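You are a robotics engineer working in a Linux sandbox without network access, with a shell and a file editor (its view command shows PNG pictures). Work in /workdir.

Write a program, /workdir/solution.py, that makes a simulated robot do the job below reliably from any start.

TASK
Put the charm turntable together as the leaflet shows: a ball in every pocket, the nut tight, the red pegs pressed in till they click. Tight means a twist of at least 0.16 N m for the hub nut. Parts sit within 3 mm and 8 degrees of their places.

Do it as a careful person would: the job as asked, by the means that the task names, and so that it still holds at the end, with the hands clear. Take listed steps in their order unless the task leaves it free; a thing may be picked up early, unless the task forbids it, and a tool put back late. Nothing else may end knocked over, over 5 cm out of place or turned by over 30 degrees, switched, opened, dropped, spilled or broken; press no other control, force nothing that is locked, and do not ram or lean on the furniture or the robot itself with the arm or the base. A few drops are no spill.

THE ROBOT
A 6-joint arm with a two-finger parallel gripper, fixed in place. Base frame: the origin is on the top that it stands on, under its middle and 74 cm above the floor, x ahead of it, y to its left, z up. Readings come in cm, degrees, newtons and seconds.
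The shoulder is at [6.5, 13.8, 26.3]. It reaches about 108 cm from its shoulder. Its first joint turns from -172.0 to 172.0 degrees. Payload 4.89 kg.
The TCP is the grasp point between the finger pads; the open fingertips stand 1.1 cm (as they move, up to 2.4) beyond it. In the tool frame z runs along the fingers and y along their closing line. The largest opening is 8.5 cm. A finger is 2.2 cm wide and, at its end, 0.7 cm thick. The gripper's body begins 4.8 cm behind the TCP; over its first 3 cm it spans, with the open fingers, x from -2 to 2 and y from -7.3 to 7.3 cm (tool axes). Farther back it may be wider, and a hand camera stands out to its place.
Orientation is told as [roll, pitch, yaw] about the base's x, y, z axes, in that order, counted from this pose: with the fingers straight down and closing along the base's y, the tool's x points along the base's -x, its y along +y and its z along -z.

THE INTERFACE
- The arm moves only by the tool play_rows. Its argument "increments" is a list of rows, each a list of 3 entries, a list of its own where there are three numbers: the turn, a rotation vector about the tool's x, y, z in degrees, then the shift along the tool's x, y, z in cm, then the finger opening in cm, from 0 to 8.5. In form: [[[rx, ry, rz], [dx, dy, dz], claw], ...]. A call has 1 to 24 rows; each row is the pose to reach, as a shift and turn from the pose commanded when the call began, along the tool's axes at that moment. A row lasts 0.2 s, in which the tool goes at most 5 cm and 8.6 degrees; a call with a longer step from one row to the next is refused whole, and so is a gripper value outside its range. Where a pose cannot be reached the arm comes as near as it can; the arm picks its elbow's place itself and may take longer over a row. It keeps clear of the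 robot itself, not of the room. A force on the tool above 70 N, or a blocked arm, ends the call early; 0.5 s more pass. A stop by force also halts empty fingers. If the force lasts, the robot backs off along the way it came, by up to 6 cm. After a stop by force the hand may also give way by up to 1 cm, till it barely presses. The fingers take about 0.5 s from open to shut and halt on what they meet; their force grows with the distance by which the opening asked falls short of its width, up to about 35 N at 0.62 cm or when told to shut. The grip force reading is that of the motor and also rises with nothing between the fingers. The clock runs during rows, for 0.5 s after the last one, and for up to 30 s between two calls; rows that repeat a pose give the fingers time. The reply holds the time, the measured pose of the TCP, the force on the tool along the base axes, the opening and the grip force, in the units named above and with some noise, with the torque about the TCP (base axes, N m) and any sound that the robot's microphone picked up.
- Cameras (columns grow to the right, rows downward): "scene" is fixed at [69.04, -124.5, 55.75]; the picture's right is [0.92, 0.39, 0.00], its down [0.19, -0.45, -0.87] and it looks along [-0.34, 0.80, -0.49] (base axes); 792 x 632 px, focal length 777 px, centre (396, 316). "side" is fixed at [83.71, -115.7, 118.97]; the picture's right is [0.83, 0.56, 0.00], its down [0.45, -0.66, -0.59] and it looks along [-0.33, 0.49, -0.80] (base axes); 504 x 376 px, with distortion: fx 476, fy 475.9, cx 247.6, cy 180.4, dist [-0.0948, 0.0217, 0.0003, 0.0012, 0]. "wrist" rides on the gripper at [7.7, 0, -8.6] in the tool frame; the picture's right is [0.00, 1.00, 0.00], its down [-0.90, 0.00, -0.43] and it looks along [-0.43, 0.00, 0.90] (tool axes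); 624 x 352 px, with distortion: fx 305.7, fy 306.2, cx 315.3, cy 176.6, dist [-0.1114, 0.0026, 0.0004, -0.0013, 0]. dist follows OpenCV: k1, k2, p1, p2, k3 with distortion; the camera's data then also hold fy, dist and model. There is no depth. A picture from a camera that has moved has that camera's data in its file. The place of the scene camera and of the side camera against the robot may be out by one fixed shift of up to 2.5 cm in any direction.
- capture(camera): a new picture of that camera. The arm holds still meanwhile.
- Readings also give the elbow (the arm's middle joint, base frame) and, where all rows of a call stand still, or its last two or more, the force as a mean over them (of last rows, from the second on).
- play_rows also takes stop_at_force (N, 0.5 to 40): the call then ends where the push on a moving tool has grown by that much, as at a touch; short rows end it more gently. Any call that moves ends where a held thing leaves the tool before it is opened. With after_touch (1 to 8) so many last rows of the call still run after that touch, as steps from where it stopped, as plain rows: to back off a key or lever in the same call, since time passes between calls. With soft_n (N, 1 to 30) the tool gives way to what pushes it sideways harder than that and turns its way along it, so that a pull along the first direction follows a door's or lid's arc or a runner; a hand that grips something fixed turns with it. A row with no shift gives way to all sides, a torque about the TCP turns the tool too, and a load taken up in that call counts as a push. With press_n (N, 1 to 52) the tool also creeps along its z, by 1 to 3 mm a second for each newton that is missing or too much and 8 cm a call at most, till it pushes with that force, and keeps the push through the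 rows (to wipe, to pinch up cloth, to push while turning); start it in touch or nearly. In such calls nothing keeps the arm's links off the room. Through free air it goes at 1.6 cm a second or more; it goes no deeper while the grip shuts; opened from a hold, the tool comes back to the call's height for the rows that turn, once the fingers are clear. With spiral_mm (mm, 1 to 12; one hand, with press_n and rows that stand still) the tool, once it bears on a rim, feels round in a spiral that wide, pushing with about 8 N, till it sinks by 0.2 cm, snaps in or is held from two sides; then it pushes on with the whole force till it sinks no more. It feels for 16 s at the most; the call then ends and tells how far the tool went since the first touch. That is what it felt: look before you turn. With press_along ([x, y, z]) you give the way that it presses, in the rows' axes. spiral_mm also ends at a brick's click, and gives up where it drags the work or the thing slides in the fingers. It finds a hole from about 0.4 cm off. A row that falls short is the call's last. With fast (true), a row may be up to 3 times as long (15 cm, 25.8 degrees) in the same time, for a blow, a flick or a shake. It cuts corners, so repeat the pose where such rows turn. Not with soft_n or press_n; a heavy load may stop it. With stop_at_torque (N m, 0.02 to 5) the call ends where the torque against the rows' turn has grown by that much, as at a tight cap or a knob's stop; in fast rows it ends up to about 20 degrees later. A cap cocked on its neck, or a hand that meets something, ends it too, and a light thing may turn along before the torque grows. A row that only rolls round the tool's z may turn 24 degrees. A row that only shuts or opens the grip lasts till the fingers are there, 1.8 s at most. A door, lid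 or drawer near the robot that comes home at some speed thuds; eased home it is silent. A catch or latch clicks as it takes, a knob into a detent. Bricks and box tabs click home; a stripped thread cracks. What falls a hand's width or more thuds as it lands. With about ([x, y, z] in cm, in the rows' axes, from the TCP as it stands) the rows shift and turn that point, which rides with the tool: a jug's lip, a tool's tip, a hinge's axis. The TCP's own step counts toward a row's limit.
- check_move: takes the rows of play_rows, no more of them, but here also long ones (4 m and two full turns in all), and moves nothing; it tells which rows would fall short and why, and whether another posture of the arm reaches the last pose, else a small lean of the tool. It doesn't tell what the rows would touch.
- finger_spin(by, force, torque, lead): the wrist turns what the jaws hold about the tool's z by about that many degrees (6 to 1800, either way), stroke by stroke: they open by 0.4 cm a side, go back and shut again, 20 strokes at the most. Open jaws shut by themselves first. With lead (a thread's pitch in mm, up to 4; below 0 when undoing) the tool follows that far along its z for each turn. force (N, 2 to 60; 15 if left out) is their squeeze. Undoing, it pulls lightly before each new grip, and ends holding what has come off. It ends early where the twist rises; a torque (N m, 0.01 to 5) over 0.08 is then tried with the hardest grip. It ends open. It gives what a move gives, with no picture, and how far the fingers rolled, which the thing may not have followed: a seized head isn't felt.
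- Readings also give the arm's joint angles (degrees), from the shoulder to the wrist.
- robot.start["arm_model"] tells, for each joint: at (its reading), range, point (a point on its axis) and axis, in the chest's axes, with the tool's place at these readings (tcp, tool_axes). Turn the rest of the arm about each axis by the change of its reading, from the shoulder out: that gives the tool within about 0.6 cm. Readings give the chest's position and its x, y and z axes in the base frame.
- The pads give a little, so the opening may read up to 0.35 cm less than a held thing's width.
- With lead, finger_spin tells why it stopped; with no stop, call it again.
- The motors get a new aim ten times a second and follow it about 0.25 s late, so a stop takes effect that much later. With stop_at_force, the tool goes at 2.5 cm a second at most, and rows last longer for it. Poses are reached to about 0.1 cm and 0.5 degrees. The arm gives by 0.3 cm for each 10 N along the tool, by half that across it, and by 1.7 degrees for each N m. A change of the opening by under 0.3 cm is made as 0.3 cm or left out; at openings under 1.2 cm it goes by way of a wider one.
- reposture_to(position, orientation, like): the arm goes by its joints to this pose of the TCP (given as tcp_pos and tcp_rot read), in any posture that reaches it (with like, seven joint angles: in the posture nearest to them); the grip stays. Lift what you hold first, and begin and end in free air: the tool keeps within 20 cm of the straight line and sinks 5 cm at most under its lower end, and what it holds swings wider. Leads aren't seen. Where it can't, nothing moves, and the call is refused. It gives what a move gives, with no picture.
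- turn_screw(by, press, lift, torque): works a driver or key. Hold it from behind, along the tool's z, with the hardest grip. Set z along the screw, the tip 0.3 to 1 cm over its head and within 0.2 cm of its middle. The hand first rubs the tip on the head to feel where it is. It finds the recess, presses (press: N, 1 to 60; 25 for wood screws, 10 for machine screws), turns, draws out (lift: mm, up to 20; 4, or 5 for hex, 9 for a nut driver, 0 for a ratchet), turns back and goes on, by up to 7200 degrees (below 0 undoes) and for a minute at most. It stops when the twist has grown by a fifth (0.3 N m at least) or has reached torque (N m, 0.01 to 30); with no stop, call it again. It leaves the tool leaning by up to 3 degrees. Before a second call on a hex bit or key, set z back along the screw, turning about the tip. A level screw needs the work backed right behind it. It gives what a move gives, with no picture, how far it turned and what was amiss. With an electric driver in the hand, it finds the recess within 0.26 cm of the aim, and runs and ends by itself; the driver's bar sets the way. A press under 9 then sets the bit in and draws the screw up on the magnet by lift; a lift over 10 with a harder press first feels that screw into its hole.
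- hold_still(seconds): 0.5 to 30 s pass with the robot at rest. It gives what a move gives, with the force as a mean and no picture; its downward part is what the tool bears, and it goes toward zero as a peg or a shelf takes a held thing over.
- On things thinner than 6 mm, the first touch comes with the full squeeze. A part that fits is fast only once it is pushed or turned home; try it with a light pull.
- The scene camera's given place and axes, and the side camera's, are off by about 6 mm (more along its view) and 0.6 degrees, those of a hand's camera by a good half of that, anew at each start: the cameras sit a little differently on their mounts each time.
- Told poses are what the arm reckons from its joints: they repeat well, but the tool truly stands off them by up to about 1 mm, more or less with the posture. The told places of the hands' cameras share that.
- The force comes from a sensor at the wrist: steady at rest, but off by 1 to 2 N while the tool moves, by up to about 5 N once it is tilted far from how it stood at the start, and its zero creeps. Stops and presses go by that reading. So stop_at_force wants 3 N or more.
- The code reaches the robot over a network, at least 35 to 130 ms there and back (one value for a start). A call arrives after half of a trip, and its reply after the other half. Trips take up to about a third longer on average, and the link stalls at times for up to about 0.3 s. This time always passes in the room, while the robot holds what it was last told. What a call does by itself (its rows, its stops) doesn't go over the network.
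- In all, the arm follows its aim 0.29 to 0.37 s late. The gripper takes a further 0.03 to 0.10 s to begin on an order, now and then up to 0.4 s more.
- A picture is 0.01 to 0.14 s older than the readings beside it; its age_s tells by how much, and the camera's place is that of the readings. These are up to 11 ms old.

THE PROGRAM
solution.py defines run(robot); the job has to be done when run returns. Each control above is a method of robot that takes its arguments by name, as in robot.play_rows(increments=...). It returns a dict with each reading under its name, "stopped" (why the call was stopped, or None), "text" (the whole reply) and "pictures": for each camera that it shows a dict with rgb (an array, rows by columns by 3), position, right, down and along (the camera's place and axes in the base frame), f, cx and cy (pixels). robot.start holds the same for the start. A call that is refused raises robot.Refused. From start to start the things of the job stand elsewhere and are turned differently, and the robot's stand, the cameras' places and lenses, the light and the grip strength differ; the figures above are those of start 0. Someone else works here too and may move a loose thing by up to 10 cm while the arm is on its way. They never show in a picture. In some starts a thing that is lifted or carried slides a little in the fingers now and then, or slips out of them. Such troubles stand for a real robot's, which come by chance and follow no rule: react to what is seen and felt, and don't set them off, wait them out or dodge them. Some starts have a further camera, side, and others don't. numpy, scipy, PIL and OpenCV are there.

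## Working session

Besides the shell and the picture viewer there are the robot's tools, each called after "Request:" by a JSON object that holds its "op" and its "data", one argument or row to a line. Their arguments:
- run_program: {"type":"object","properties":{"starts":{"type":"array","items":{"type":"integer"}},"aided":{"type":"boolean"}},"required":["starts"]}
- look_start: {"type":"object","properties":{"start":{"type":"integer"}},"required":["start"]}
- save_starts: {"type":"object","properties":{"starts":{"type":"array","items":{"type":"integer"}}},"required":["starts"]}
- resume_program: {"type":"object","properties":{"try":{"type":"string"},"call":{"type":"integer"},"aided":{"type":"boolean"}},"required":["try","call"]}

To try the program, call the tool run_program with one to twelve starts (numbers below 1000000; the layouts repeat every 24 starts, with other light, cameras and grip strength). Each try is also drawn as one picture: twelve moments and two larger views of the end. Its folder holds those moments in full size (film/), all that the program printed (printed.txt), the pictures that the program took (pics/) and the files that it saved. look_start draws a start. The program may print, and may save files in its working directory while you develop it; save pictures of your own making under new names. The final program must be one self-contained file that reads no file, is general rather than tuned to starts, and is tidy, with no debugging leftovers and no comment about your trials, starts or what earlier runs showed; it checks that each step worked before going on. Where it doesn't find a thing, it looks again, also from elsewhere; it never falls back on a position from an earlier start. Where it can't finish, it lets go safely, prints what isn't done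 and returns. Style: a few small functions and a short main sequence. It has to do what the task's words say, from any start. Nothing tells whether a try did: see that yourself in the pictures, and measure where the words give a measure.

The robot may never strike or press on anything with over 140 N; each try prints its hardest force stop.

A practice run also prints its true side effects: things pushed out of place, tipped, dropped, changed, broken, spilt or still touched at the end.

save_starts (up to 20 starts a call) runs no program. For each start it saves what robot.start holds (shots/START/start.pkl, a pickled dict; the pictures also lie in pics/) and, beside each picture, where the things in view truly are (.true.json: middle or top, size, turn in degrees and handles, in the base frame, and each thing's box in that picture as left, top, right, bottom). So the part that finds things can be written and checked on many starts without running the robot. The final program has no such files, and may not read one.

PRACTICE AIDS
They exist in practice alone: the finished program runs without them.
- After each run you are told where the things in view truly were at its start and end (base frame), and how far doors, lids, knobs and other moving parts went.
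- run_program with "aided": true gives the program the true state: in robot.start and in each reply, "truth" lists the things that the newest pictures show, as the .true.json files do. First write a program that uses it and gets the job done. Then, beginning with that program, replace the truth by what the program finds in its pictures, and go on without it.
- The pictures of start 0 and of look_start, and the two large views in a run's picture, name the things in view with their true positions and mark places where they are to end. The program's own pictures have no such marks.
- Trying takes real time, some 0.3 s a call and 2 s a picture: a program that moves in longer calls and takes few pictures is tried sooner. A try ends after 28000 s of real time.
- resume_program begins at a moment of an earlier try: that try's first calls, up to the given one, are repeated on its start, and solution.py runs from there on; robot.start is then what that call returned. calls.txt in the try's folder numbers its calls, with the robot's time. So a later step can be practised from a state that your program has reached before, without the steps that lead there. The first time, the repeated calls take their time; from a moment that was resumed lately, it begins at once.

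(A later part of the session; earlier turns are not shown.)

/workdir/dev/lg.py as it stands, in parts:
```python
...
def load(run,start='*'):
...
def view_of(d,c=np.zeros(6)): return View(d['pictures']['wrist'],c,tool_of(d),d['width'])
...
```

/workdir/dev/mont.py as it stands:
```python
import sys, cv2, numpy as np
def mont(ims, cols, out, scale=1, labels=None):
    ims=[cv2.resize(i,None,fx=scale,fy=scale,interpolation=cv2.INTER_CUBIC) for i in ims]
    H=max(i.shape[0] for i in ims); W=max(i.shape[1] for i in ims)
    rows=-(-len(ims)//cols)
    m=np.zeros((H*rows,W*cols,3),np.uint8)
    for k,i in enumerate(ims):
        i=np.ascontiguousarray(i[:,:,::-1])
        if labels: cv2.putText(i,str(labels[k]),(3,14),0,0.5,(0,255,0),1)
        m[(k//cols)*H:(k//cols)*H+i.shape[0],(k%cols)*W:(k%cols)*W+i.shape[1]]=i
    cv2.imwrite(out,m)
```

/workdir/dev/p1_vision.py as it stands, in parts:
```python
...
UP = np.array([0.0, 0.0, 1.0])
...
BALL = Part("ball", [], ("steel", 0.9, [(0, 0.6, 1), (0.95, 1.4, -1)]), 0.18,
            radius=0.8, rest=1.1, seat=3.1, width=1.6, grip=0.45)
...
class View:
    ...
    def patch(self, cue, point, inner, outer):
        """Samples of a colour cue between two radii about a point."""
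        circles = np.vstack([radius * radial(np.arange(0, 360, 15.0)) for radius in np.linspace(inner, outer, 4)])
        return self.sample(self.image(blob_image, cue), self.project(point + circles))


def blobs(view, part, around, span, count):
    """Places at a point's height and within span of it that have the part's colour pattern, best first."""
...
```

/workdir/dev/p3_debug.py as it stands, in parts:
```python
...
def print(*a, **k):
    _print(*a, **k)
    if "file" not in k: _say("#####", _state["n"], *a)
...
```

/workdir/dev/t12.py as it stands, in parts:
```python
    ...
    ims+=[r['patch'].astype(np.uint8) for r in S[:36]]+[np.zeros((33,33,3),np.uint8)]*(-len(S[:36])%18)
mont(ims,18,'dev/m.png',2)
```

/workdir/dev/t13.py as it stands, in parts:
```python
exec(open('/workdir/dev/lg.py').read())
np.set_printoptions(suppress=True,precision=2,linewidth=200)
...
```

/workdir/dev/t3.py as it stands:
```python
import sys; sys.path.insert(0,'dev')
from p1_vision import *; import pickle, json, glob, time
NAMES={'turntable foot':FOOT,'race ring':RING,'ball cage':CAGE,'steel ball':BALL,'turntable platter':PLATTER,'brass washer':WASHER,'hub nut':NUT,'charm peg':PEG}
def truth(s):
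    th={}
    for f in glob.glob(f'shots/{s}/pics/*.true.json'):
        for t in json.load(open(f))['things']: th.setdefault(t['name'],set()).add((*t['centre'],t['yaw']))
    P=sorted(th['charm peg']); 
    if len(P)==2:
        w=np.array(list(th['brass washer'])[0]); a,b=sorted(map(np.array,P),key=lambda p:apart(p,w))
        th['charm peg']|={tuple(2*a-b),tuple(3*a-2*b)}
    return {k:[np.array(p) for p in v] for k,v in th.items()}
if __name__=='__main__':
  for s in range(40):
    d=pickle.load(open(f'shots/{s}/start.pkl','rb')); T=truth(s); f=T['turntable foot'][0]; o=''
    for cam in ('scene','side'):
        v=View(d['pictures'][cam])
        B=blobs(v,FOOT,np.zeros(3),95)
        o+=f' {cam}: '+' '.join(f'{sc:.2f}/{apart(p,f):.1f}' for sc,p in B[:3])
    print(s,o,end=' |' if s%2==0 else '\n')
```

Request:
{"op": "run_program", "data": {
  "starts": [0,2,14,35],
  "aided": true
}}

```text
start 0: the program ran to its end; ended at 250 s after 143 calls; force stops 0; side effects: none; picture: runs/020_start0/film.png
truly, at the start (base frame, cm): turntable foot middle [26.9, -49.5, 4.6], turned 98.0 degrees; race ring middle [21.3, -68.1, 1.2], turned 104.0 degrees; ball cage middle [39.8, -67.8, 0.8], turned 88.0 degrees; steel ball middle [45.5, -39.7, 1.9], turned 94.0 degrees; steel ball middle [45.2, -35.5, 1.9], turned 94.0 degrees; steel ball middle [44.9, -31.3, 1.9], turned 94.0 degrees; steel ball middle [44.6, -27.1, 1.9], turned 94.0 degrees; steel ball middle [41.4, -40.0, 1.9], turned 94.0 degrees; steel ball middle [41.0, -35.8, 1.9], turned 94.0 degrees; steel ball middle [40.7, -31.6, 1.9], turned 94.0 degrees; steel ball middle [40.4, -27.4, 1.9], turned 94.0 degrees; turntable platter middle [21.8, -28.1, 1.3], turned 104.0 degrees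; brass washer middle [21.9, -80.1, 2.3], turned 90.0 degrees; hub nut middle [40.4, -56.9, 0.9], turned 62.0 degrees; charm peg middle [43.4, -80.2, 2.9], turned 90.0 degrees; charm peg middle [38.4, -80.2, 2.9], turned 90.0 degrees
truly, at the end (base frame, cm): turntable foot middle [26.9, -49.5, 4.6], turned 98.0 degrees; race ring middle [26.9, -49.5, 2.9], turned 113.0 degrees; ball cage middle [39.9, -67.7, 0.8], turned 84.0 degrees; steel ball middle [45.5, -39.7, 1.9], turned 94.0 degrees; steel ball middle [45.2, -35.5, 1.9], turned 94.0 degrees; steel ball middle [44.9, -31.3, 1.9], turned 94.0 degrees; steel ball middle [44.6, -27.1, 1.9], turned 94.0 degrees; steel ball middle [41.4, -40.0, 1.9], turned 94.0 degrees; steel ball middle [41.0, -35.8, 1.9], turned 94.0 degrees; steel ball middle [40.7, -31.6, 1.9], turned 94.0 degrees; steel ball middle [40.4, -27.4, 1.9], turned 94.0 degrees; turntable platter middle [21.8, -28.1, 1.3], turned 104.0 degrees; brass washer middle [21.9, -80.1, 2.3], turned 90.0 degrees; hub nut middle [40.4, -56.9, 0.9], turned 62.0 degrees; charm peg middle [43.4, -80.2, 2.9], turned 90.0 degrees; charm peg middle [38.4, -80.2, 2.9], turned 90.0 degrees
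ball cage: the ball cage is not in the fingers
ball cage: the arm did not get through
ball cage: the arm did not get through
ball cage: the arm did not get through
ball cage: the arm did not get through
ball cage: the arm did not get through
ball cage: the arm did not get through
ball cage: the arm did not get through
Not done: ball cage, ball, platter, washer, hub nut, peg

start 2: the program ran to its end; ended at 1015 s after 515 calls; force stops 0; side effects: none; picture: runs/020_start2/film.png
truly, at the start (base frame, cm): turntable foot middle [22.5, -45.4, 4.6], turned 85.0 degrees; race ring middle [13.5, -63.5, 1.2], turned 118.0 degrees; ball cage middle [33.2, -67.9, 0.8], turned 68.0 degrees; steel ball middle [41.7, -32.0, 1.9], turned 71.0 degrees; steel ball middle [43.0, -28.0, 1.9], turned 71.0 degrees; steel ball middle [44.4, -24.0, 1.9], turned 71.0 degrees; steel ball middle [45.7, -20.1, 1.9], turned 71.0 degrees; steel ball middle [37.7, -30.7, 1.9], turned 71.0 degrees; steel ball middle [39.1, -26.7, 1.9], turned 71.0 degrees; steel ball middle [40.4, -22.7, 1.9], turned 71.0 degrees; steel ball middle [41.7, -18.7, 1.9], turned 71.0 degrees; turntable platter middle [14.2, -27.0, 1.3], turned 92.0 degrees; brass washer middle [24.3, -80.6, 2.3], turned 83.0 degrees; hub nut middle [44.0, -49.2, 0.9], turned 89.0 degrees; charm peg middle [45.6, -83.4, 2.9], turned 83.0 degrees; charm peg middle [40.7, -82.7, 2.9], turned 83.0 degrees
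truly, at the end (base frame, cm): turntable foot middle [22.5, -45.4, 4.6], turned 85.0 degrees; race ring middle [22.5, -45.4, 2.9], turned 131.0 degrees; ball cage middle [22.5, -45.4, 3.9], turned 62.0 degrees; steel ball middle [26.7, -44.2, 3.9], turned -12.0 degrees; steel ball middle [23.7, -49.7, 3.9], turned 42.0 degrees; steel ball middle [21.2, -41.2, 3.9], turned 35.0 degrees; steel ball middle [26.4, -47.5, 3.9], turned 59.0 degrees; steel ball middle [20.4, -49.3, 3.9], turned 31.0 degrees; steel ball middle [18.2, -46.7, 3.9], turned -3.0 degrees; steel ball middle [18.6, -43.3, 3.9], turned 72.0 degrees; steel ball middle [24.5, -41.5, 3.9], turned 25.0 degrees; turntable platter middle [22.5, -45.4, 6.0], turned 116.0 degrees; brass washer middle [22.5, -45.4, 7.5], turned 82.0 degrees; hub nut middle [22.5, -45.4, 8.7], turned 25.0 degrees; charm peg middle [45.6, -83.4, 2.9], turned 83.0 degrees; charm peg middle [40.7, -82.7, 2.9], turned 83.0 degrees
platter: the platter is not in the fingers
platter: the platter is not in the fingers
nut 7.738247190806401 Pose(pos=array([ 22.47535466, -45.37532483,   7.79960502]), rot=array([[ 0.99999999, -0.00009558, -0.00003398],
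       [ 0.00009558,  0.99999998, -0.0001709 ],
       [ 0.000034  ,  0.0001709 ,  0.99999998]]))
peg: the arm did not get through
peg: the arm did not get through
peg: the arm did not get through
peg: the arm did not get through
peg: the arm did not get through
peg: a place is out of reach
peg 5.41 4.83 True [0.9, 2.9, 10.2]
peg: the arm did not get through
peg: the arm did not get through
peg: the arm did not get through
peg: the arm did not get through
Not done: peg

start 14: the program ran to its end; ended at 950 s after 471 calls; force stops 0; side effects: none; picture: runs/020_start14/film.png
truly, at the start (base frame, cm): turntable foot middle [27.5, -47.8, 4.6], turned 91.0 degrees; race ring middle [17.0, -67.2, 1.2], turned 114.0 degrees; ball cage middle [35.8, -64.3, 0.8], turned 104.0 degrees; steel ball middle [43.1, -30.6, 1.9], turned 105.0 degrees; steel ball middle [42.0, -26.5, 1.9], turned 105.0 degrees; steel ball middle [41.0, -22.5, 1.9], turned 105.0 degrees; steel ball middle [39.9, -18.4, 1.9], turned 105.0 degrees; steel ball middle [39.0, -31.7, 1.9], turned 105.0 degrees; steel ball middle [38.0, -27.6, 1.9], turned 105.0 degrees; steel ball middle [36.9, -23.5, 1.9], turned 105.0 degrees; steel ball middle [35.8, -19.5, 1.9], turned 105.0 degrees; turntable platter middle [22.8, -26.1, 1.3], turned 88.0 degrees; brass washer middle [19.3, -80.6, 2.3], turned 71.0 degrees; hub nut middle [38.2, -49.9, 0.9], turned 90.0 degrees; charm peg middle [39.6, -87.5, 2.9], turned 71.0 degrees; charm peg middle [34.9, -85.9, 2.9], turned 71.0 degrees
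truly, at the end (base frame, cm): turntable foot middle [27.5, -47.8, 4.6], turned 91.0 degrees; race ring middle [27.4, -47.8, 2.9], turned 126.0 degrees; ball cage middle [27.4, -47.8, 3.9], turned 99.0 degrees; turntable platter middle [27.4, -47.8, 6.0], turned 87.0 degrees; brass washer middle [27.4, -47.8, 7.5], turned 75.0 degrees; hub nut middle [27.5, -47.8, 8.7], turned -82.0 degrees; charm peg middle [39.6, -87.5, 2.9], turned 71.0 degrees; charm peg middle [34.9, -85.9, 2.9], turned 71.0 degrees; charm peg middle [30.1, -84.3, 2.9], turned 71.0 degrees; charm peg middle [31.6, -44.0, 7.0], turned 46.0 degrees; peg block middle [28.7, -83.8, 1.3], turned 71.0 degrees; ring rest middle [17.0, -67.1, 0.5], turned 114.0 degrees
nut 7.744613965574547 Pose(pos=array([ 27.44179557, -47.77392529,   7.80027923]), rot=array([[ 1.        , -0.00006251,  0.00005184],
       [ 0.00006252,  0.99999998, -0.00017012],
       [-0.00005183,  0.00017012,  0.99999998]]))
peg: the arm did not get through
peg: the arm did not get through
peg: the arm did not get through
peg: the arm did not get through
peg: the arm did not get through
peg: the arm did not get through
peg: a place is out of reach
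peg 5.48 4.7 True [-0.2, -0.4, 18.9]
peg: the arm did not get through
peg: the arm did not get through
peg: the arm did not get through
Not done: peg

start 35: the program ran to its end; ended at 436 s after 297 calls; force stops 0; side effects: none; picture: runs/020_start35/film.png
truly, at the start (base frame, cm): turntable foot middle [28.3, 40.9, 4.6], turned -136.0 degrees; race ring middle [48.9, 45.2, 1.2], turned -142.0 degrees; ball cage middle [32.5, 58.9, 0.8], turned -136.0 degrees; steel ball middle [7.8, 40.9, 1.9], turned -112.0 degrees; steel ball middle [6.3, 37.0, 1.9], turned -112.0 degrees; steel ball middle [4.7, 33.1, 1.9], turned -112.0 degrees; steel ball middle [3.2, 29.2, 1.9], turned -112.0 degrees; steel ball middle [11.7, 39.3, 1.9], turned -112.0 degrees; steel ball middle [10.2, 35.4, 1.9], turned -112.0 degrees; steel ball middle [8.6, 31.5, 1.9], turned -112.0 degrees; steel ball middle [7.1, 27.6, 1.9], turned -112.0 degrees; turntable platter middle [17.5, 16.2, 1.3], turned -126.0 degrees; brass washer middle [51.3, 58.6, 2.3], turned -162.0 degrees; hub nut middle [23.4, 52.0, 0.9], turned -113.0 degrees; charm peg middle [44.8, 79.1, 2.9], turned -162.0 degrees; charm peg middle [46.3, 74.3, 2.9], turned -162.0 degrees
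truly, at the end (base frame, cm): turntable foot middle [28.3, 40.9, 4.6], turned -136.0 degrees; race ring middle [28.3, 40.8, 2.9], turned -131.0 degrees; ball cage middle [28.4, 40.9, 3.9], turned -146.0 degrees; steel ball middle [24.0, 41.7, 3.9], turned -165.0 degrees; steel ball middle [24.7, 38.4, 3.9], turned -128.0 degrees; steel ball middle [29.3, 45.1, 3.9], turned -121.0 degrees; steel ball middle [3.4, 29.0, 1.9], turned -111.0 degrees; steel ball middle [32.7, 40.1, 3.9], turned -160.0 degrees; steel ball middle [25.9, 44.5, 3.9], turned -74.0 degrees; steel ball middle [32.0, 43.3, 3.9], turned -125.0 degrees; steel ball middle [27.4, 36.6, 3.9], turned -119.0 degrees; turntable platter middle [17.5, 16.2, 1.3], turned -126.0 degrees; brass washer middle [51.3, 58.6, 2.3], turned -162.0 degrees; hub nut middle [23.4, 52.0, 0.9], turned -113.0 degrees; charm peg middle [44.8, 79.1, 2.9], turned -162.0 degrees; charm peg middle [46.3, 74.3, 2.9], turned -162.0 degrees
ball: the ball was not found
Not done: ball, platter, washer, hub nut, peg
```

```bash
cd /workdir && cat > dev/tr.sh <<'EOF'
#!/bin/bash
# tr.sh RUN START PATTERN BEFORE AFTER [MAXMATCH]
grep -m ${6:-1} -B$4 -A$5 -E "$3" /workdir/runs/$(printf %03d $1)_start$2/trace.txt | sed -E 's/; the commanded pose[^"]*//; s/the force on the tool changed by as much as was asked/force/; s/find>close_look>/cl>/; s/travel>move/tm/; s/fit_on_spindle/fos/; s/stop_at_force/saf/; s/ T \[[^]]*\]//' | cut -c1-${W:-260}
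EOF
chmod +x dev/tr.sh; dev/tr.sh 20 0 "not in the fingers" 7 16; echo; dev/tr.sh 20 2 "not in the fingers" 5 0 2; echo; dev/tr.sh 20 2 "did not get through" 4 0 2
```

```text
     fit measure ball cage [ 39.84 -67.76   0.03] tilt 0.7 share 0.91 moved [ 0.01 -0.02 -0.05] [('TRUE', [39.8, -67.8, 0.8], [0.0, 1.5], 0)] 
     measure ball cage [ 39.85 -67.77   0.  ] tilt 0.0 [('TRUE', [39.8, -67.8, 0.8], [0.0, 1.5], 0)]
91 fos>take>move 2  t 135.7 [39.86, -67.83, 7.2] [0.2, 0.2, -73.6] F [-0.5, -0.9, 0.2] w 4.45 0.0 
92 fos>take>move 9 {'saf': 5} t 138.2 [39.84, -67.78, 3.23] [0.2, 0.2, -73.6] F [-0.4, -0.2, 0.6] w 4.45 0.2 
93 fos>take>grip 3  t 139.7 [39.85, -67.78, 3.25] [-0.2, 0.1, -73.6] F [-0.5, -0.9, 0.2] w 2.96 34.0 
94 fos>take>move 6  t 141.6 [39.84, -67.75, 5.21] [-0.2, 0.1, -73.6] F [-1.0, -0.6, -0.7] w 2.96 34.3 
95 fos>bring>travel>rise>move 5  t 142.9 [39.83, -67.72, 14.3] [-0.2, -0.2, -73.6] F [-0.5, -0.8, -0.3] w 1.91 0.1 ['stopped in row 4: the held thing left the tool
##### 95 ball cage: the ball cage is not in the fingers
96 recover>rise>move 2  t 144.0 [39.82, -67.71, 15.03] [-0.2, -0.1, -73.6] F [-0.2, -1.4, -0.2] w 2.07 0.1 
97 recover>measure_axis>find_turntable>rise>move 5  t 145.7 [39.85, -67.72, 29.97] [-0.2, -0.1, -73.6] F [-0.1, -1.1, -0.9] w 2.07 0.0 
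98 recover>measure_axis>find_turntable>look>tm 7  t 147.8 [26.89, -49.4, 29.94] [-0.2, 0.0, -81.4] F [0.4, -0.9, -0.7] w 2.07 0.1 
99 PIC 29 recover>measure_axis>find_turntable>look
100 recover>measure_axis>find_turntable>look>tm 2  t 149.4 [28.25, -51.47, 30.04] [0.3, 0.2, -80.9] F [0.0, -0.8, -0.5] w 2.07 0.1 
101 PIC 30 recover>measure_axis>find_turntable>look
102 recover>measure_axis>find_turntable>look>tm 2  t 150.9 [26.38, -49.83, 29.94] [-0.1, -0.5, -81.9] F [0.1, -1.6, -0.4] w 2.07 0.2 
103 PIC 31 recover>measure_axis>find_turntable>look
104 recover>measure_axis>find_turntable>look>tm 23  t 156.7 [47.82, 18.96, 30.28] [0.1, -0.3, 7.6] F [0.6, -1.4, -0.4] w 2.07 0.1 
105 recover>measure_axis>find_turntable>look>tm 23  t 160.4 [10.63, 40.85, 29.96] [-0.5, -0.1, 64.4] F [0.1, -0.7, -0.2] w 2.07 0.1 ['the upper arm leant on something, up to 48 N', 'hardest press of base, trunk or arm so far: 47 N', 'stops so far: 1', 'stopped
##### 105 ball cage: the arm did not get through
106 recover>measure_axis>find_turntable>look>tm 23  t 165.7 [54.36, -7.25, 29.8] [0.1, 0.1, -24.5] F [0.0, -0.4, 0.2] w 2.07 0.0 ['the upper arm leant on something, up to 32 N', 'hardest press of base, trunk or arm so far: 47 N', 'stops so far: 1']
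107 recover>measure_axis>find_turntable>look>tm 15  t 169.4 [26.94, -49.48, 30.24] [0.0, -0.1, -81.4] F [-0.1, -0.6, 0.3] w 2.07 0.0 ['hardest press of base, trunk or arm so far: 47 N', 'stops so far: 1']
108 PIC 32 recover>measure_axis>find_turntable>look
109 recover>measure_axis>find_turntable>look>tm 2  t 171.1 [28.32, -51.43, 30.01] [-0.1, -0.1, -80.7] F [-0.5, -0.3, -0.3] w 2.07 0.1 ['hardest press of base, trunk or arm so far: 47 N', 'stops so far: 1']
110 PIC 33 recover>measure_axis>find_turntable>look

     measure platter [ 14.14 -26.99   0.  ] tilt 0.0 [('TRUE', [14.2, -27.0, 1.3], [0.0, 2.6], 0)]
275 fos>take>move 2  t 410.9 [14.1, -27.13, 7.53] [-0.1, 6.2, -101.5] F [0.2, 1.1, -0.4] w 5.15 0.2 
276 fos>take>move 10 {'saf': 5} t 413.6 [14.1, -27.2, 3.34] [0.2, 5.8, -101.5] F [0.4, 0.4, 0.4] w 5.15 0.1 
277 fos>take>grip 3  t 415.1 [14.11, -27.18, 3.33] [0.1, 5.9, -101.5] F [0.8, 1.4, -0.4] w 3.89 31.7 
278 fos>take>move 9  t 417.1 [14.09, -27.19, 6.59] [0.2, 5.8, -101.5] F [0.3, 0.2, -1.0] w 2.84 0.1 ['stopped in row 8: the held thing left the tool
##### 278 platter: the platter is not in the fingers
--
     measure platter [ 14.15 -26.97   0.  ] tilt 0.0 [('TRUE', [14.2, -27.0, 1.3], [0.0, 2.6], 0)]
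295 fos>take>move 2  t 443.4 [14.16, -27.21, 7.36] [0.1, 5.6, -101.3] F [-0.3, 0.2, -0.8] w 5.15 0.0 
296 fos>take>move 9 {'saf': 5} t 445.9 [14.07, -27.09, 3.39] [0.1, 5.7, -101.8] F [0.5, -0.1, 0.4] w 5.15 0.1 
297 fos>take>grip 3  t 447.4 [14.06, -27.13, 3.36] [-0.1, 6.0, -101.9] F [1.1, -0.3, 0.7] w 3.85 29.6 
298 fos>take>move 8  t 449.9 [14.08, -27.08, 6.9] [-0.1, 6.0, -101.9] F [0.2, 0.2, -1.2] w 2.84 0.0 ['stopped in row 8: the held thing left the tool
##### 298 platter: the platter is not in the fingers

     inspect platter [ 22.48 -45.43   4.71] tilt 0.1 [('TRUE', [22.5, -45.4, 6.0], [4.7, 7.3], 0)]
     fit free_holes platter [ 22.48 -45.43   4.7 ] tilt 0.0 share 0.92 moved [-0.  0.  0.] [('TRUE', [22.5, -45.4, 6.0], [4.7, 7.3], 0)] 
     free 4
384 fit_peg>take>cl>look>tm 14  t 763.1 [45.28, -86.37, 15.27] [0.3, -7.5, -73.9] F [0.0, -0.1, 0.7] w 2.74 0.1 ['out of reach, approached as far as the arm can: row 13 (row 13: joint 3 at its end (1 is at the shoulder); short by 3.4 cm and 1.0 degrees)']
##### 384 peg: the arm did not get through
--
     inspect platter [ 22.47 -45.42   4.73] tilt 0.1 [('TRUE', [22.5, -45.4, 6.0], [4.7, 7.3], 0)]
     fit free_holes platter [ 22.47 -45.42   4.71] tilt 0.1 share 0.95 moved [-0.   -0.    0.01] [('TRUE', [22.5, -45.4, 6.0], [4.7, 7.3], 0)] 
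     free 4
395 fit_peg>take>cl>look>tm 14  t 785.8 [45.21, -89.03, 15.21] [-0.3, -13.3, -73.9] F [-0.4, 0.1, -0.1] w 2.74 0.1 ['out of reach, approached as far as the arm can: row 13 (row 13: joint 3 at its end (1 is at the shoulder); short by 3.1 cm and 1.0 degrees)']
##### 395 peg: the arm did not get through
```

```bash
cd /workdir && grep -n "measure ball \|#####\|survey>look" runs/020_start35/trace.txt | tail -32 | cut -c1-140 | grep -v survey; python3 - <<'EOF'
exec(open('/workdir/dev/lg.py').read())
L,c=load(20,35)
P=[(t,d) for t,d in L if 'close_look' in t][-6:]
ims=[]
for t,d in P:
    v=view_of(d,c); ims.append(v.rgb.astype(np.uint8)); p=np.array([3.4,29.0,1.1])
    print(t.split()[0],d['tcp_pos'],[(round(sc,2),q.round(1)) for sc,q in blobs(v,BALL,p,13,5)],[round(float(np.median(v.patch(cue,p+0.85*UP,0.1,0.45))),3) for cue in ("detail","bright","grey")],np.median(v.patch("yellow",p+0.85*UP,0.8,1.1)))
mont(ims[-4:],2,'dev/m.png')
EOF
```

```text
157:     measure ball [11.89 39.28  1.1 ] tilt 0.0 [('TRUE', [11.8, 39.3, 1.9], [1.1, 2.7], 0)]
184:     measure ball [ 4.88 33.07  1.1 ] tilt 0.0 [('TRUE', [4.8, 33.0, 1.9], [1.1, 2.7], 0)]
211:     measure ball [10.41 35.35  1.1 ] tilt 0.0 [('TRUE', [10.3, 35.3, 1.9], [1.1, 2.7], 0)]
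238:     measure ball [ 8.12 40.82  1.1 ] tilt 0.0 [('TRUE', [8.1, 40.8, 1.9], [1.1, 2.7], 0)]
265:     measure ball [ 6.52 36.96  1.1 ] tilt 0.0 [('TRUE', [6.5, 36.9, 1.9], [1.1, 2.7], 0)]
292:     measure ball [ 7.28 27.47  1.1 ] tilt 0.0 [('TRUE', [7.2, 27.5, 1.9], [1.1, 2.7], 0)]
365:##### 297 ball: the ball was not found
366:##### 297 Not done: ball, platter, washer, hub nut, peg
188 [9.79, 46.43, 15.05] [(np.float64(0.25), array([ 8.1, 40.7,  1.1]))] [0.138, 1.292, 0.0] 0.112508625
191 [7.65, 40.75, 7.95] [(np.float64(0.27), array([ 6.5, 36.8,  1.1])), (np.float64(0.22), array([ 8.1, 40.8,  1.1]))] [0.007, 0.992, -0.15] 0.13939887
208 [8.36, 42.67, 14.93] [(np.float64(0.26), array([ 6.5, 36.9,  1.1]))] [0.109, 0.576, -0.15] 0.14326628
211 [6.15, 37.0, 8.03] [(np.float64(0.3), array([ 7.3, 27.4,  1.1])), (np.float64(0.27), array([ 3.3, 29. ,  1.1])), (np.float64(0.25), array([ 6.5, 37. ,  1.1]))] [0.081, 1.166, 0.0] 0.107052475
228 [10.03, 32.83, 14.99] [(np.float64(0.29), array([ 7.3, 27.4,  1.1])), (np.float64(0.23), array([ 3.3, 29. ,  1.1]))] [0.068, 1.231, 0.0] 0.09565036
231 [7.0, 27.62, 8.24] [(np.float64(0.26), array([ 7.3, 27.5,  1.1])), (np.float64(0.24), array([ 3.3, 29.1,  1.1]))] [0.111, 1.074, 0.0] 0.08461259
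```

View /workdir/dev/m.png

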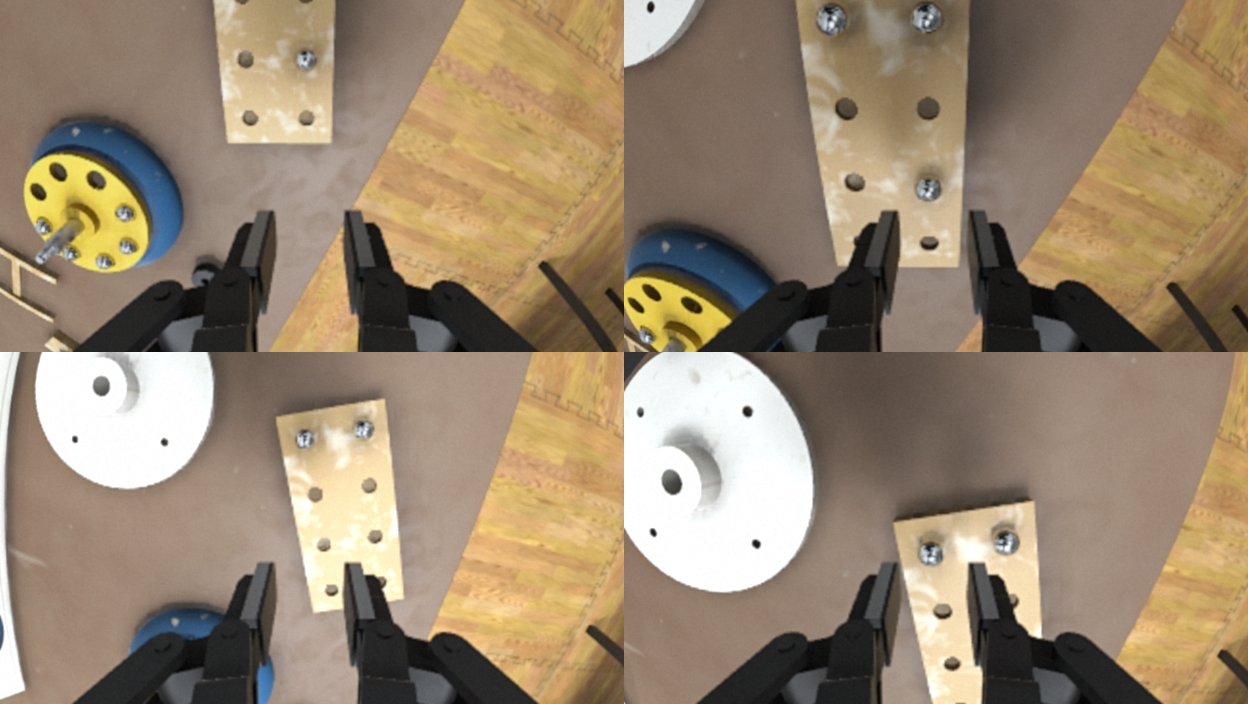

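```bash
cd /workdir && cat dev/p1_vision.py
```

```text
"""Put the charm turntable together: ring, cage, eight balls, platter, washer, nut, four pegs.

Lengths are in cm, in the robot's base frame. A part's own frame has its origin under its
middle and z up. Parts are found by colour, then measured by fitting their edges in the
pictures of the wrist camera, which is first calibrated on the ball cage.
"""
from dataclasses import dataclass, field

import cv2
import numpy as np
from scipy.ndimage import gaussian_filter1d, map_coordinates, maximum_filter
from scipy.optimize import least_squares
from scipy.spatial.transform import Rotation

UP = np.array([0.0, 0.0, 1.0])
FINGERS_DOWN = np.diag([-1.0, 1.0, -1.0])


class Trouble(Exception):
    """A step did not work out."""


class Missing(Trouble):
    """A part is nowhere to be seen."""


# ---------------------------------------------------------------- geometry

def turn(rotvec):
    """Rotation matrix of a rotation vector in degrees."""
    return Rotation.from_rotvec(np.asarray(rotvec, float), degrees=True).as_matrix()


def rotvec(matrix):
    return Rotation.from_matrix(matrix).as_rotvec(degrees=True)


def radial(degrees):
    a = np.radians(degrees)
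    return np.stack([np.cos(a), np.sin(a), np.zeros_like(a)], -1)


def bearing(vector):
    return np.degrees(np.arctan2(vector[1], vector[0]))


def at_height(point, z):
    return np.array([point[0], point[1], z])


def apart(a, b):
    """Distance seen from above."""
    return float(np.hypot(a[0] - b[0], a[1] - b[1]))


@dataclass(eq=False)
class Pose:
    pos: np.ndarray
    rot: np.ndarray = field(default_factory=lambda: np.eye(3))

    def __matmul__(self, other):
        return Pose(self.place(other.pos), self.rot @ other.rot)

    def place(self, points):
        return self.pos + np.asarray(points) @ self.rot.T

    def inverse(self):
        return Pose(-self.rot.T @ self.pos, self.rot.T)

    def shifted(self, shift):
        return Pose(self.pos + shift, self.rot)

    def raised(self, rise):
        return self.shifted(rise * UP)

    @property
    def tilt(self):
        return float(np.degrees(np.arccos(np.clip(self.rot[2, 2], -1, 1))))


# ---------------------------------------------------------------- the parts

@dataclass
class Edge:
    """Points along an edge of a part, with its direction and the way out of the material."""
    points: np.ndarray
    along: np.ndarray
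    outward: np.ndarray
    cue: str
    shown: str

    def seen_from(self, eye):
        """Which points belong to the outline for an eye given in the part's frame."""
        sight = (eye - self.points)[:, :2]
        facing = (sight * self.outward[:, :2]).sum(1) / np.linalg.norm(sight, axis=1)
        return {"all": facing < 2, "back": facing < 0, "front": facing > 0.2,
                "side": np.abs(facing) < 0.05}[self.shown]


def rim(radius, z, count, cue, shown="all", middle=(0, 0, 0), hole=False):
    out = radial(np.arange(count) * 360 / count)
    return Edge(middle + radius * out + z * UP, np.cross(UP, out), -out if hole else out, cue, shown)


def flanks(radius, heights, cue):
    out = np.tile(radial(np.arange(0, 360, 5.0)), (len(heights), 1))
    points = radius * out + np.repeat(heights, 72)[:, None] * UP
    return Edge(points, np.tile(UP, (len(out), 1)), out, cue, "side")


@dataclass(eq=False)
class Part:
    name: str
    edges: list
    blob: tuple           # cue, height above the underside, zones (inner radius, outer radius, weight)
    contrast: float       # least blob score worth a closer look
    radius: float
    rest: float = 0.0     # height of its underside where it lies ready
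    seat: float = 0.0     # the same on the turntable
    width: float = 0.0    # between the fingers
    grip: float = 0.0     # height of the fingertips above its underside
    handle: float = 0.0   # from its middle to where it is held
    holes: np.ndarray = None


POCKETS = 4.4 * radial(np.arange(8) * 45.0) + 0.7 * UP
SOCKETS = 5.6 * radial(np.arange(4) * 90.0) + 0.8 * UP

FOOT = Part("foot", [rim(7.44, 1.25, 120, "blue"), rim(6.2, 2.6, 60, "light", "front")],
            ("blue", 2.0, [(0, 6.5, 1), (8.5, 11, -1)]), 0.1, radius=7.5)
RING = Part("race ring", [rim(5.7, 0.5, 90, "any"), rim(3.1, 0.5, 60, "any", hole=True)],
            ("grey", 0.5, [(3.4, 5.4, 1), (0, 2.8, -0.5), (6.0, 7.0, -0.5)]), 0.04,
            radius=5.7, rest=0.9, seat=2.6, width=2.8, grip=0.08, handle=4.3)
CAGE = Part("ball cage", [rim(5.8, 0.7, 120, "yellow", "back"), rim(5.8, 0.0, 90, "yellow", "front")]
            + [rim(0.86, 0, 24, "yellow", "back", p, hole=True) for p in POCKETS],
            ("yellow", 0.7, [(0, 5.5, 1), (6.2, 7.5, -1)]), 0.12,
            radius=5.8, seat=3.1, width=3.1, grip=0.85, holes=POCKETS)
BALL = Part("ball", [], ("steel", 0.9, [(0, 0.6, 1), (0.95, 1.4, -1)]), 0.18,
            radius=0.8, rest=1.1, seat=3.1, width=1.6, grip=0.45)
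PLATTER = Part("platter", [rim(7.8, 0.8, 120, "light", "back"), rim(7.8, 0.8, 120, "white", "front")]
               + [rim(0.33, 0, 12, "light", "all", p, hole=True) for p in SOCKETS],
               ("white", 0.8, [(0, 7.3, 1), (8.3, 9.5, -1)]), 0.25,
               radius=7.8, seat=4.7, width=3.85, grip=1.0, holes=SOCKETS)
WASHER = Part("washer", [rim(1.4, 0.4, 48, "yellow"), rim(0.73, 0.4, 32, "yellow", "back", hole=True)],
              ("yellow", 0.4, [(0.85, 1.3, 1), (0, 0.55, -0.4), (1.6, 2.1, -0.6)]), 0.06,
              radius=1.4, rest=2.1, seat=7.3, width=2.7, grip=0.08)
NUT = Part("hub nut", [rim(0.42, 1.7, 32, "light", hole=True), rim(1.42, 1.7, 60, "any", "back")],
           ("black", 1.2, [(0, 1.3, 1), (2.0, 2.8, -1)]), 0.25, radius=1.5, seat=7.8, width=3.0, grip=0.5)
PEG = Part("peg", [rim(0.66, 2.25, 72, "red", "back"), rim(0.66, 0.62, 72, "red", "front"),
                   flanks(0.66, np.linspace(0.8, 2.0, 8), "red")],
           ("red", 1.5, [(0, 0.6, 1), (1.4, 2.0, -1)]), 0.15, radius=0.7, rest=0.8, seat=4.9, width=1.4, grip=1.0)
DISCS = (FOOT, RING, CAGE, PLATTER)   # big enough for one picture to tell their height and tilt


# ---------------------------------------------------------------- pictures

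def fingertip_reach(width):
    """How far the fingertips stand beyond the TCP at an opening."""
    return float(np.interp(width, [1.5, 3, 4, 5, 7, 8.5], [2.43, 2.37, 2.25, 2.09, 1.62, 1.1]))


def edge_image(rgb, cue):
    """An image that is high on the part whose edges are looked for."""
    r, g, b = np.moveaxis(rgb, -1, 0)
    if cue == "any":
        return np.stack([g / 2, r - b, g - b])
    return {"light": g, "white": b, "yellow": g - b, "blue": b - r, "red": r - g}[cue][None]


def blob_image(rgb, cue):
    """The like in ratios, which shadows do not change."""
    r, g, b = np.moveaxis(rgb + 8, -1, 0)
    blue = (b - r) / (b + r)
    if cue == "blue":
        return np.clip(blue, 0.05, 0.45)
    if cue == "yellow":
        return np.clip((g - b) / (g + b), 0.05, 0.5) - np.clip((r - g) / (r + g) - 0.15, 0, 1)
    if cue == "red":
        return np.clip((r - g) / (r + g), 0.1, 0.5)
    if cue == "bright":
        return g / np.median(g)
    if cue == "detail":
        return np.abs(np.log(g + 12) - cv2.GaussianBlur(np.log(g + 12), (0, 0), 1.5))
    if cue == "white":
        return np.log(b) - 2 * np.abs(blue)
    if cue == "black":
        return -np.log(r) - 2 * np.abs(blue)
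    grey = np.clip(0.05 - np.abs(blue - 0.05) - np.clip((g - b) / (g + b) - 0.25, 0, 1), -0.3, 0)
    if cue == "grey":
        return np.maximum(grey, -0.15)
    speckle = cv2.GaussianBlur(np.abs(g - cv2.GaussianBlur(g, (0, 0), 2)), (0, 0), 1.5)
    return grey + np.minimum(speckle / cv2.GaussianBlur(g, (0, 0), 4), 0.25)


class View:
    """A picture with its camera; tool and width tell where the fingers hide it."""

    def __init__(self, picture, correction=np.zeros(6), tool=None, width=None):
        self.rgb = picture["rgb"].astype(np.float32)
        axes = np.array([picture[k] for k in ("right", "down", "along")], float).T
        self.told = Pose(np.array(picture["position"], float), turn(rotvec(axes)))
        self.focal = np.array([picture["f"], picture.get("fy", picture["f"])])
        self.centre = np.array([picture["cx"], picture["cy"]]) - 0.5
        self.dist = np.array(picture.get("dist", np.zeros(5)), float)
        self.tool = tool
        self.correct(correction)
        self.free = np.zeros(self.rgb.shape[:2], np.uint8)
        self.free[3:-3, 3:-3] = 1
        if tool is not None:
            self.hide_fingers(width)
        self.images = {}

    def correct(self, correction):
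        self.camera = self.told @ Pose(correction[:3], turn(correction[3:]))

    def hide_fingers(self, width):
        tip = fingertip_reach(width)
        boxes = [(1.15, -0.05, 0.85, 0.05, -3.9), (0.9, 0.5, 1.5, -0.1, -3.9), (2.0, -0.1, 3.3, -3.7, -5.5)]
        for side in (-1, 1):
            for half, inner, outer, near, far in boxes:
                corners = [(x, side * (width / 2 + y), tip + z)
                           for x in (-half, half) for y in (inner, outer) for z in (near, far)]
                hull = cv2.convexHull(self.project(self.tool.place(corners)).astype(np.int32))
                cv2.fillConvexPoly(self.free, hull, 0)
                cv2.polylines(self.free, [hull], True, 0, 4)

    def image(self, maker, cue):
        if (maker, cue) not in self.images:
            self.images[maker, cue] = maker(self.rgb, cue)
        return self.images[maker, cue]

    def project(self, points):
        q = (np.asarray(points) - self.camera.pos) @ self.camera.rot
        x, y = np.moveaxis(np.clip(q[..., :2] / np.maximum(q[..., 2:], 1e-3), -1.5, 1.5), -1, 0)
        k1, k2, p1, p2, k3 = self.dist
        r2 = np.minimum(x * x + y * y, 2.5)
        gain = 1 + r2 * (k1 + r2 * (k2 + r2 * k3))
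        return self.centre + self.focal * np.stack([x * gain + 2 * p1 * x * y + p2 * (r2 + 2 * x * x),
                                                    y * gain + 2 * p2 * x * y + p1 * (r2 + 2 * y * y)], -1)

    def shows(self, pixels):
        return map_coordinates(self.free, [pixels[..., 1], pixels[..., 0]], order=0) > 0

    def sample(self, image, pixels):
        return map_coordinates(image, [pixels[..., 1], pixels[..., 0]], order=1, mode="nearest")

    def patch(self, cue, point, inner, outer):
        """Samples of a colour cue between two radii about a point."""
        circles = np.vstack([radius * radial(np.arange(0, 360, 15.0)) for radius in np.linspace(inner, outer, 4)])
        return self.sample(self.image(blob_image, cue), self.project(point + circles))


def blobs(view, part, around, span, count):
    """Places at a point's height and within span of it that have the part's colour pattern, best first."""
    cue, height, zones = part.blob
    size = max(zone[1] for zone in zones)
    step = size / 14
    ticks = np.arange(-span - size, span + size, step)
    grid = around + height * UP + np.stack([*np.meshgrid(ticks, ticks), np.zeros((len(ticks),) * 2)], -1)
    pixels = view.project(grid)
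    shown = view.shows(pixels).astype(np.float32)
    flat = view.sample(view.image(blob_image, cue), pixels).astype(np.float32) * shown
    radius = np.hypot(*np.mgrid[-14:15, -14:15]) * step
    score = np.where(np.linalg.norm(grid[..., :2] - around[:2], axis=-1) < span, 0.0, -9.0)
    for inner, outer, weight in zones:
        kernel = ((radius >= inner) & (radius <= outer)).astype(np.float32)
        share = cv2.filter2D(shown, -1, kernel / kernel.sum())
        mean = cv2.filter2D(flat, -1, kernel / kernel.sum()) / np.maximum(share, 1e-3)
        score += np.where(share > 0.55, weight * mean, -9)
    peaks = np.argwhere((score == maximum_filter(score, 15)) & (score > part.contrast))
    found = []
    for i, j in sorted(map(tuple, peaks), key=lambda peak: -score[peak])[:count]:
        near = np.s_[max(i - 3, 0):i + 4, max(j - 3, 0):j + 4]
        weights = np.clip(score[near] - 0.8 * score[i, j], 0, None)[..., None]
        found.append((score[i, j], at_height((grid[near] * weights).sum((0, 1)) / weights.sum(), around[2])))
    return found


def spun(view, part, pose):
    """The pose turned about the part's axis so that its holes lie on those in the picture."""
    if part.holes is None:
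        return pose
    cue, size = part.edges[-1].cue, np.linalg.norm(part.edges[-1].points[0] - part.holes[-1])
    image = view.image(edge_image, cue)[0]
    ring = size * radial(np.arange(8) * 45.0)
    best = []
    for angle in np.arange(0, 360 / len(part.holes), 1.5):
        trial = pose @ Pose(np.zeros(3), turn(angle * UP))
        inside, outside = (view.project(trial.place(part.holes[:, None] + k * ring)) for k in (0.5, 1.6))
        depth = view.sample(image, outside).mean(1) - view.sample(image, inside).mean(1)
        best.append((depth[view.shows(inside).all(1)].sum(), angle, trial))
    return max(best)[2]


def match_edges(view, part, pose, window):
    """Model points, the edge pixels found across them, the normals there, and how many were sought."""
    eye = pose.inverse().place(view.camera.pos)
    steps = np.arange(-window - 2, window + 2.1, 0.5)
    points, pixels, normals, sought = [], [], [], 0
    for edge in part.edges:
        keep = edge.seen_from(eye) & view.shows(view.project(pose.place(edge.points)))
        model = edge.points[keep]
        base = view.project(pose.place(model))
        along = view.project(pose.place(model + 0.01 * edge.along[keep])) - base
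        normal = along[:, ::-1] * [1, -1] / np.linalg.norm(along, axis=1, keepdims=True)
        outward = view.project(pose.place(model + 0.01 * edge.outward[keep])) - base
        normal *= np.sign((outward * normal).sum(1, keepdims=True))
        line = base[:, None] + steps[:, None] * normal[:, None]
        profiles = [sum(view.sample(image, line + k * normal[:, None, ::-1] * [1, -1]) for k in (-1, 0, 1)) / 3
                    for image in view.image(edge_image, edge.cue)]
        fall = -2 * gaussian_filter1d(np.array(profiles), 1.5, axis=2, order=1)
        fall = np.linalg.norm(fall, axis=0) if edge.cue == "any" else fall[0]
        peak = (fall * view.shows(line))[:, 4:-4].argmax(1) + 4
        before, top, after = (fall[np.arange(len(peak)), peak + k] for k in (-1, 0, 1))
        offset = steps[peak] + 0.25 * (before - after) / np.minimum(before - 2 * top + after, -1e-6)
        good = (top >= before) & (top >= after) & (top > 2.5)
        points.append(model[good])
        pixels.append((base + offset[:, None] * normal)[good])
        normals.append(normal[good])
        sought += len(model)
    return np.vstack(points), np.vstack(pixels), np.vstack(normals), sought


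def misses(view, pose, match):
    points, pixels, normals, _ = match
    return ((view.project(pose.place(points)) - pixels) * normals).sum(1)


def softened(residuals, scale):
    """Residuals whose squares add up to a loss that outliers hardly raise."""
    return np.sign(residuals) * np.sqrt(np.log1p((residuals / scale) ** 2))


def fit(views, part, guess, slack, windows=(9, 5, 3, 2), axes=np.eye(3), correction=None):
    """Fit the part's edges. slack: how far its pose may be off along and about the axes.

    Returns the pose and the share of its edges that were found there. A camera correction,
    if given, is refined in place.
    """
    slack = np.array(slack if correction is None else [*slack, 0.5, 0.5, 0.5, 0.6, 0.6, 0.6], float)
    x = np.zeros(6) if correction is None else np.r_[np.zeros(6), correction / slack[6:]]

    def pose_of(x):
        if correction is not None:
            correction[:] = x[6:] * slack[6:]
            for view in views:
                view.correct(correction)
        shift, twist = (x[:6] * slack[:6]).reshape(2, 3) @ axes.T
        return Pose(guess.pos + shift, turn(twist) @ guess.rot)

    def errors(x):
        pose = pose_of(x)
        return np.concatenate([misses(view, pose, match) for view, match in zip(views, matches)])

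    for window in windows:
        matches = [match_edges(view, part, pose_of(x), window) for view in views]
        x = least_squares(lambda x: np.r_[softened(errors(x), window / 4), x], x, max_nfev=12).x
    sought = sum(match[3] for match in matches)
    return pose_of(x), (np.abs(errors(x)) < 0.9).sum() / max(sought, 25)


def is_ball(view, point):
    """Speckled, bright and grey, and with nothing yellow round it as there is round a pocket."""
    detail, bright, grey = (np.median(view.patch(cue, point, 0.1, 0.45)) for cue in ("detail", "bright", "grey"))
    return detail > 0.03 and bright > 0.9 and grey > -0.1 and np.median(view.patch("yellow", point, 0.8, 1.1)) < 0.2


def is_filled(view, disc, hole):
    """A ball glitters where an empty pocket shows the smooth ring; a peg is red."""
    if disc is CAGE:
        return np.log(view.patch("bright", hole - 0.1 * UP, 0.1, 0.33) + 0.1).std() > 0.06
    return np.median(view.patch("red", hole + 1.0 * UP, 0.1, 0.4)) > 0.22


LYING = (1.0, 1.0, 0.01, 0.1, 0.1, 5.0)
LEVEL = (1.0, 1.0, 0.5, 0.1, 0.1, 5.0)
LOOSE = (1.0, 1.0, 0.5, 3.0, 3.0, 5.0)


def sightings(view, part, around, span):
    """Poses near a point at which the picture shows the part, best first."""
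    found = []
    slack = LOOSE if part in DISCS else LYING
    for score, pos in blobs(view, part, around, span, 30 if part is BALL else 5):
        if part is BALL:
            found += [(score, Pose(pos))] * int(is_ball(view, pos + 0.85 * UP))
            continue
        pose, share = fit([view], part, Pose(pos), slack, (9, 5))
        pose, share = fit([view], part, spun(view, part, pose), slack, (5, 3, 2))
        if share > 0.55:
            found.append((share, pose))
    return [pose for _, pose in sorted(found, key=lambda item: -item[0])]
```

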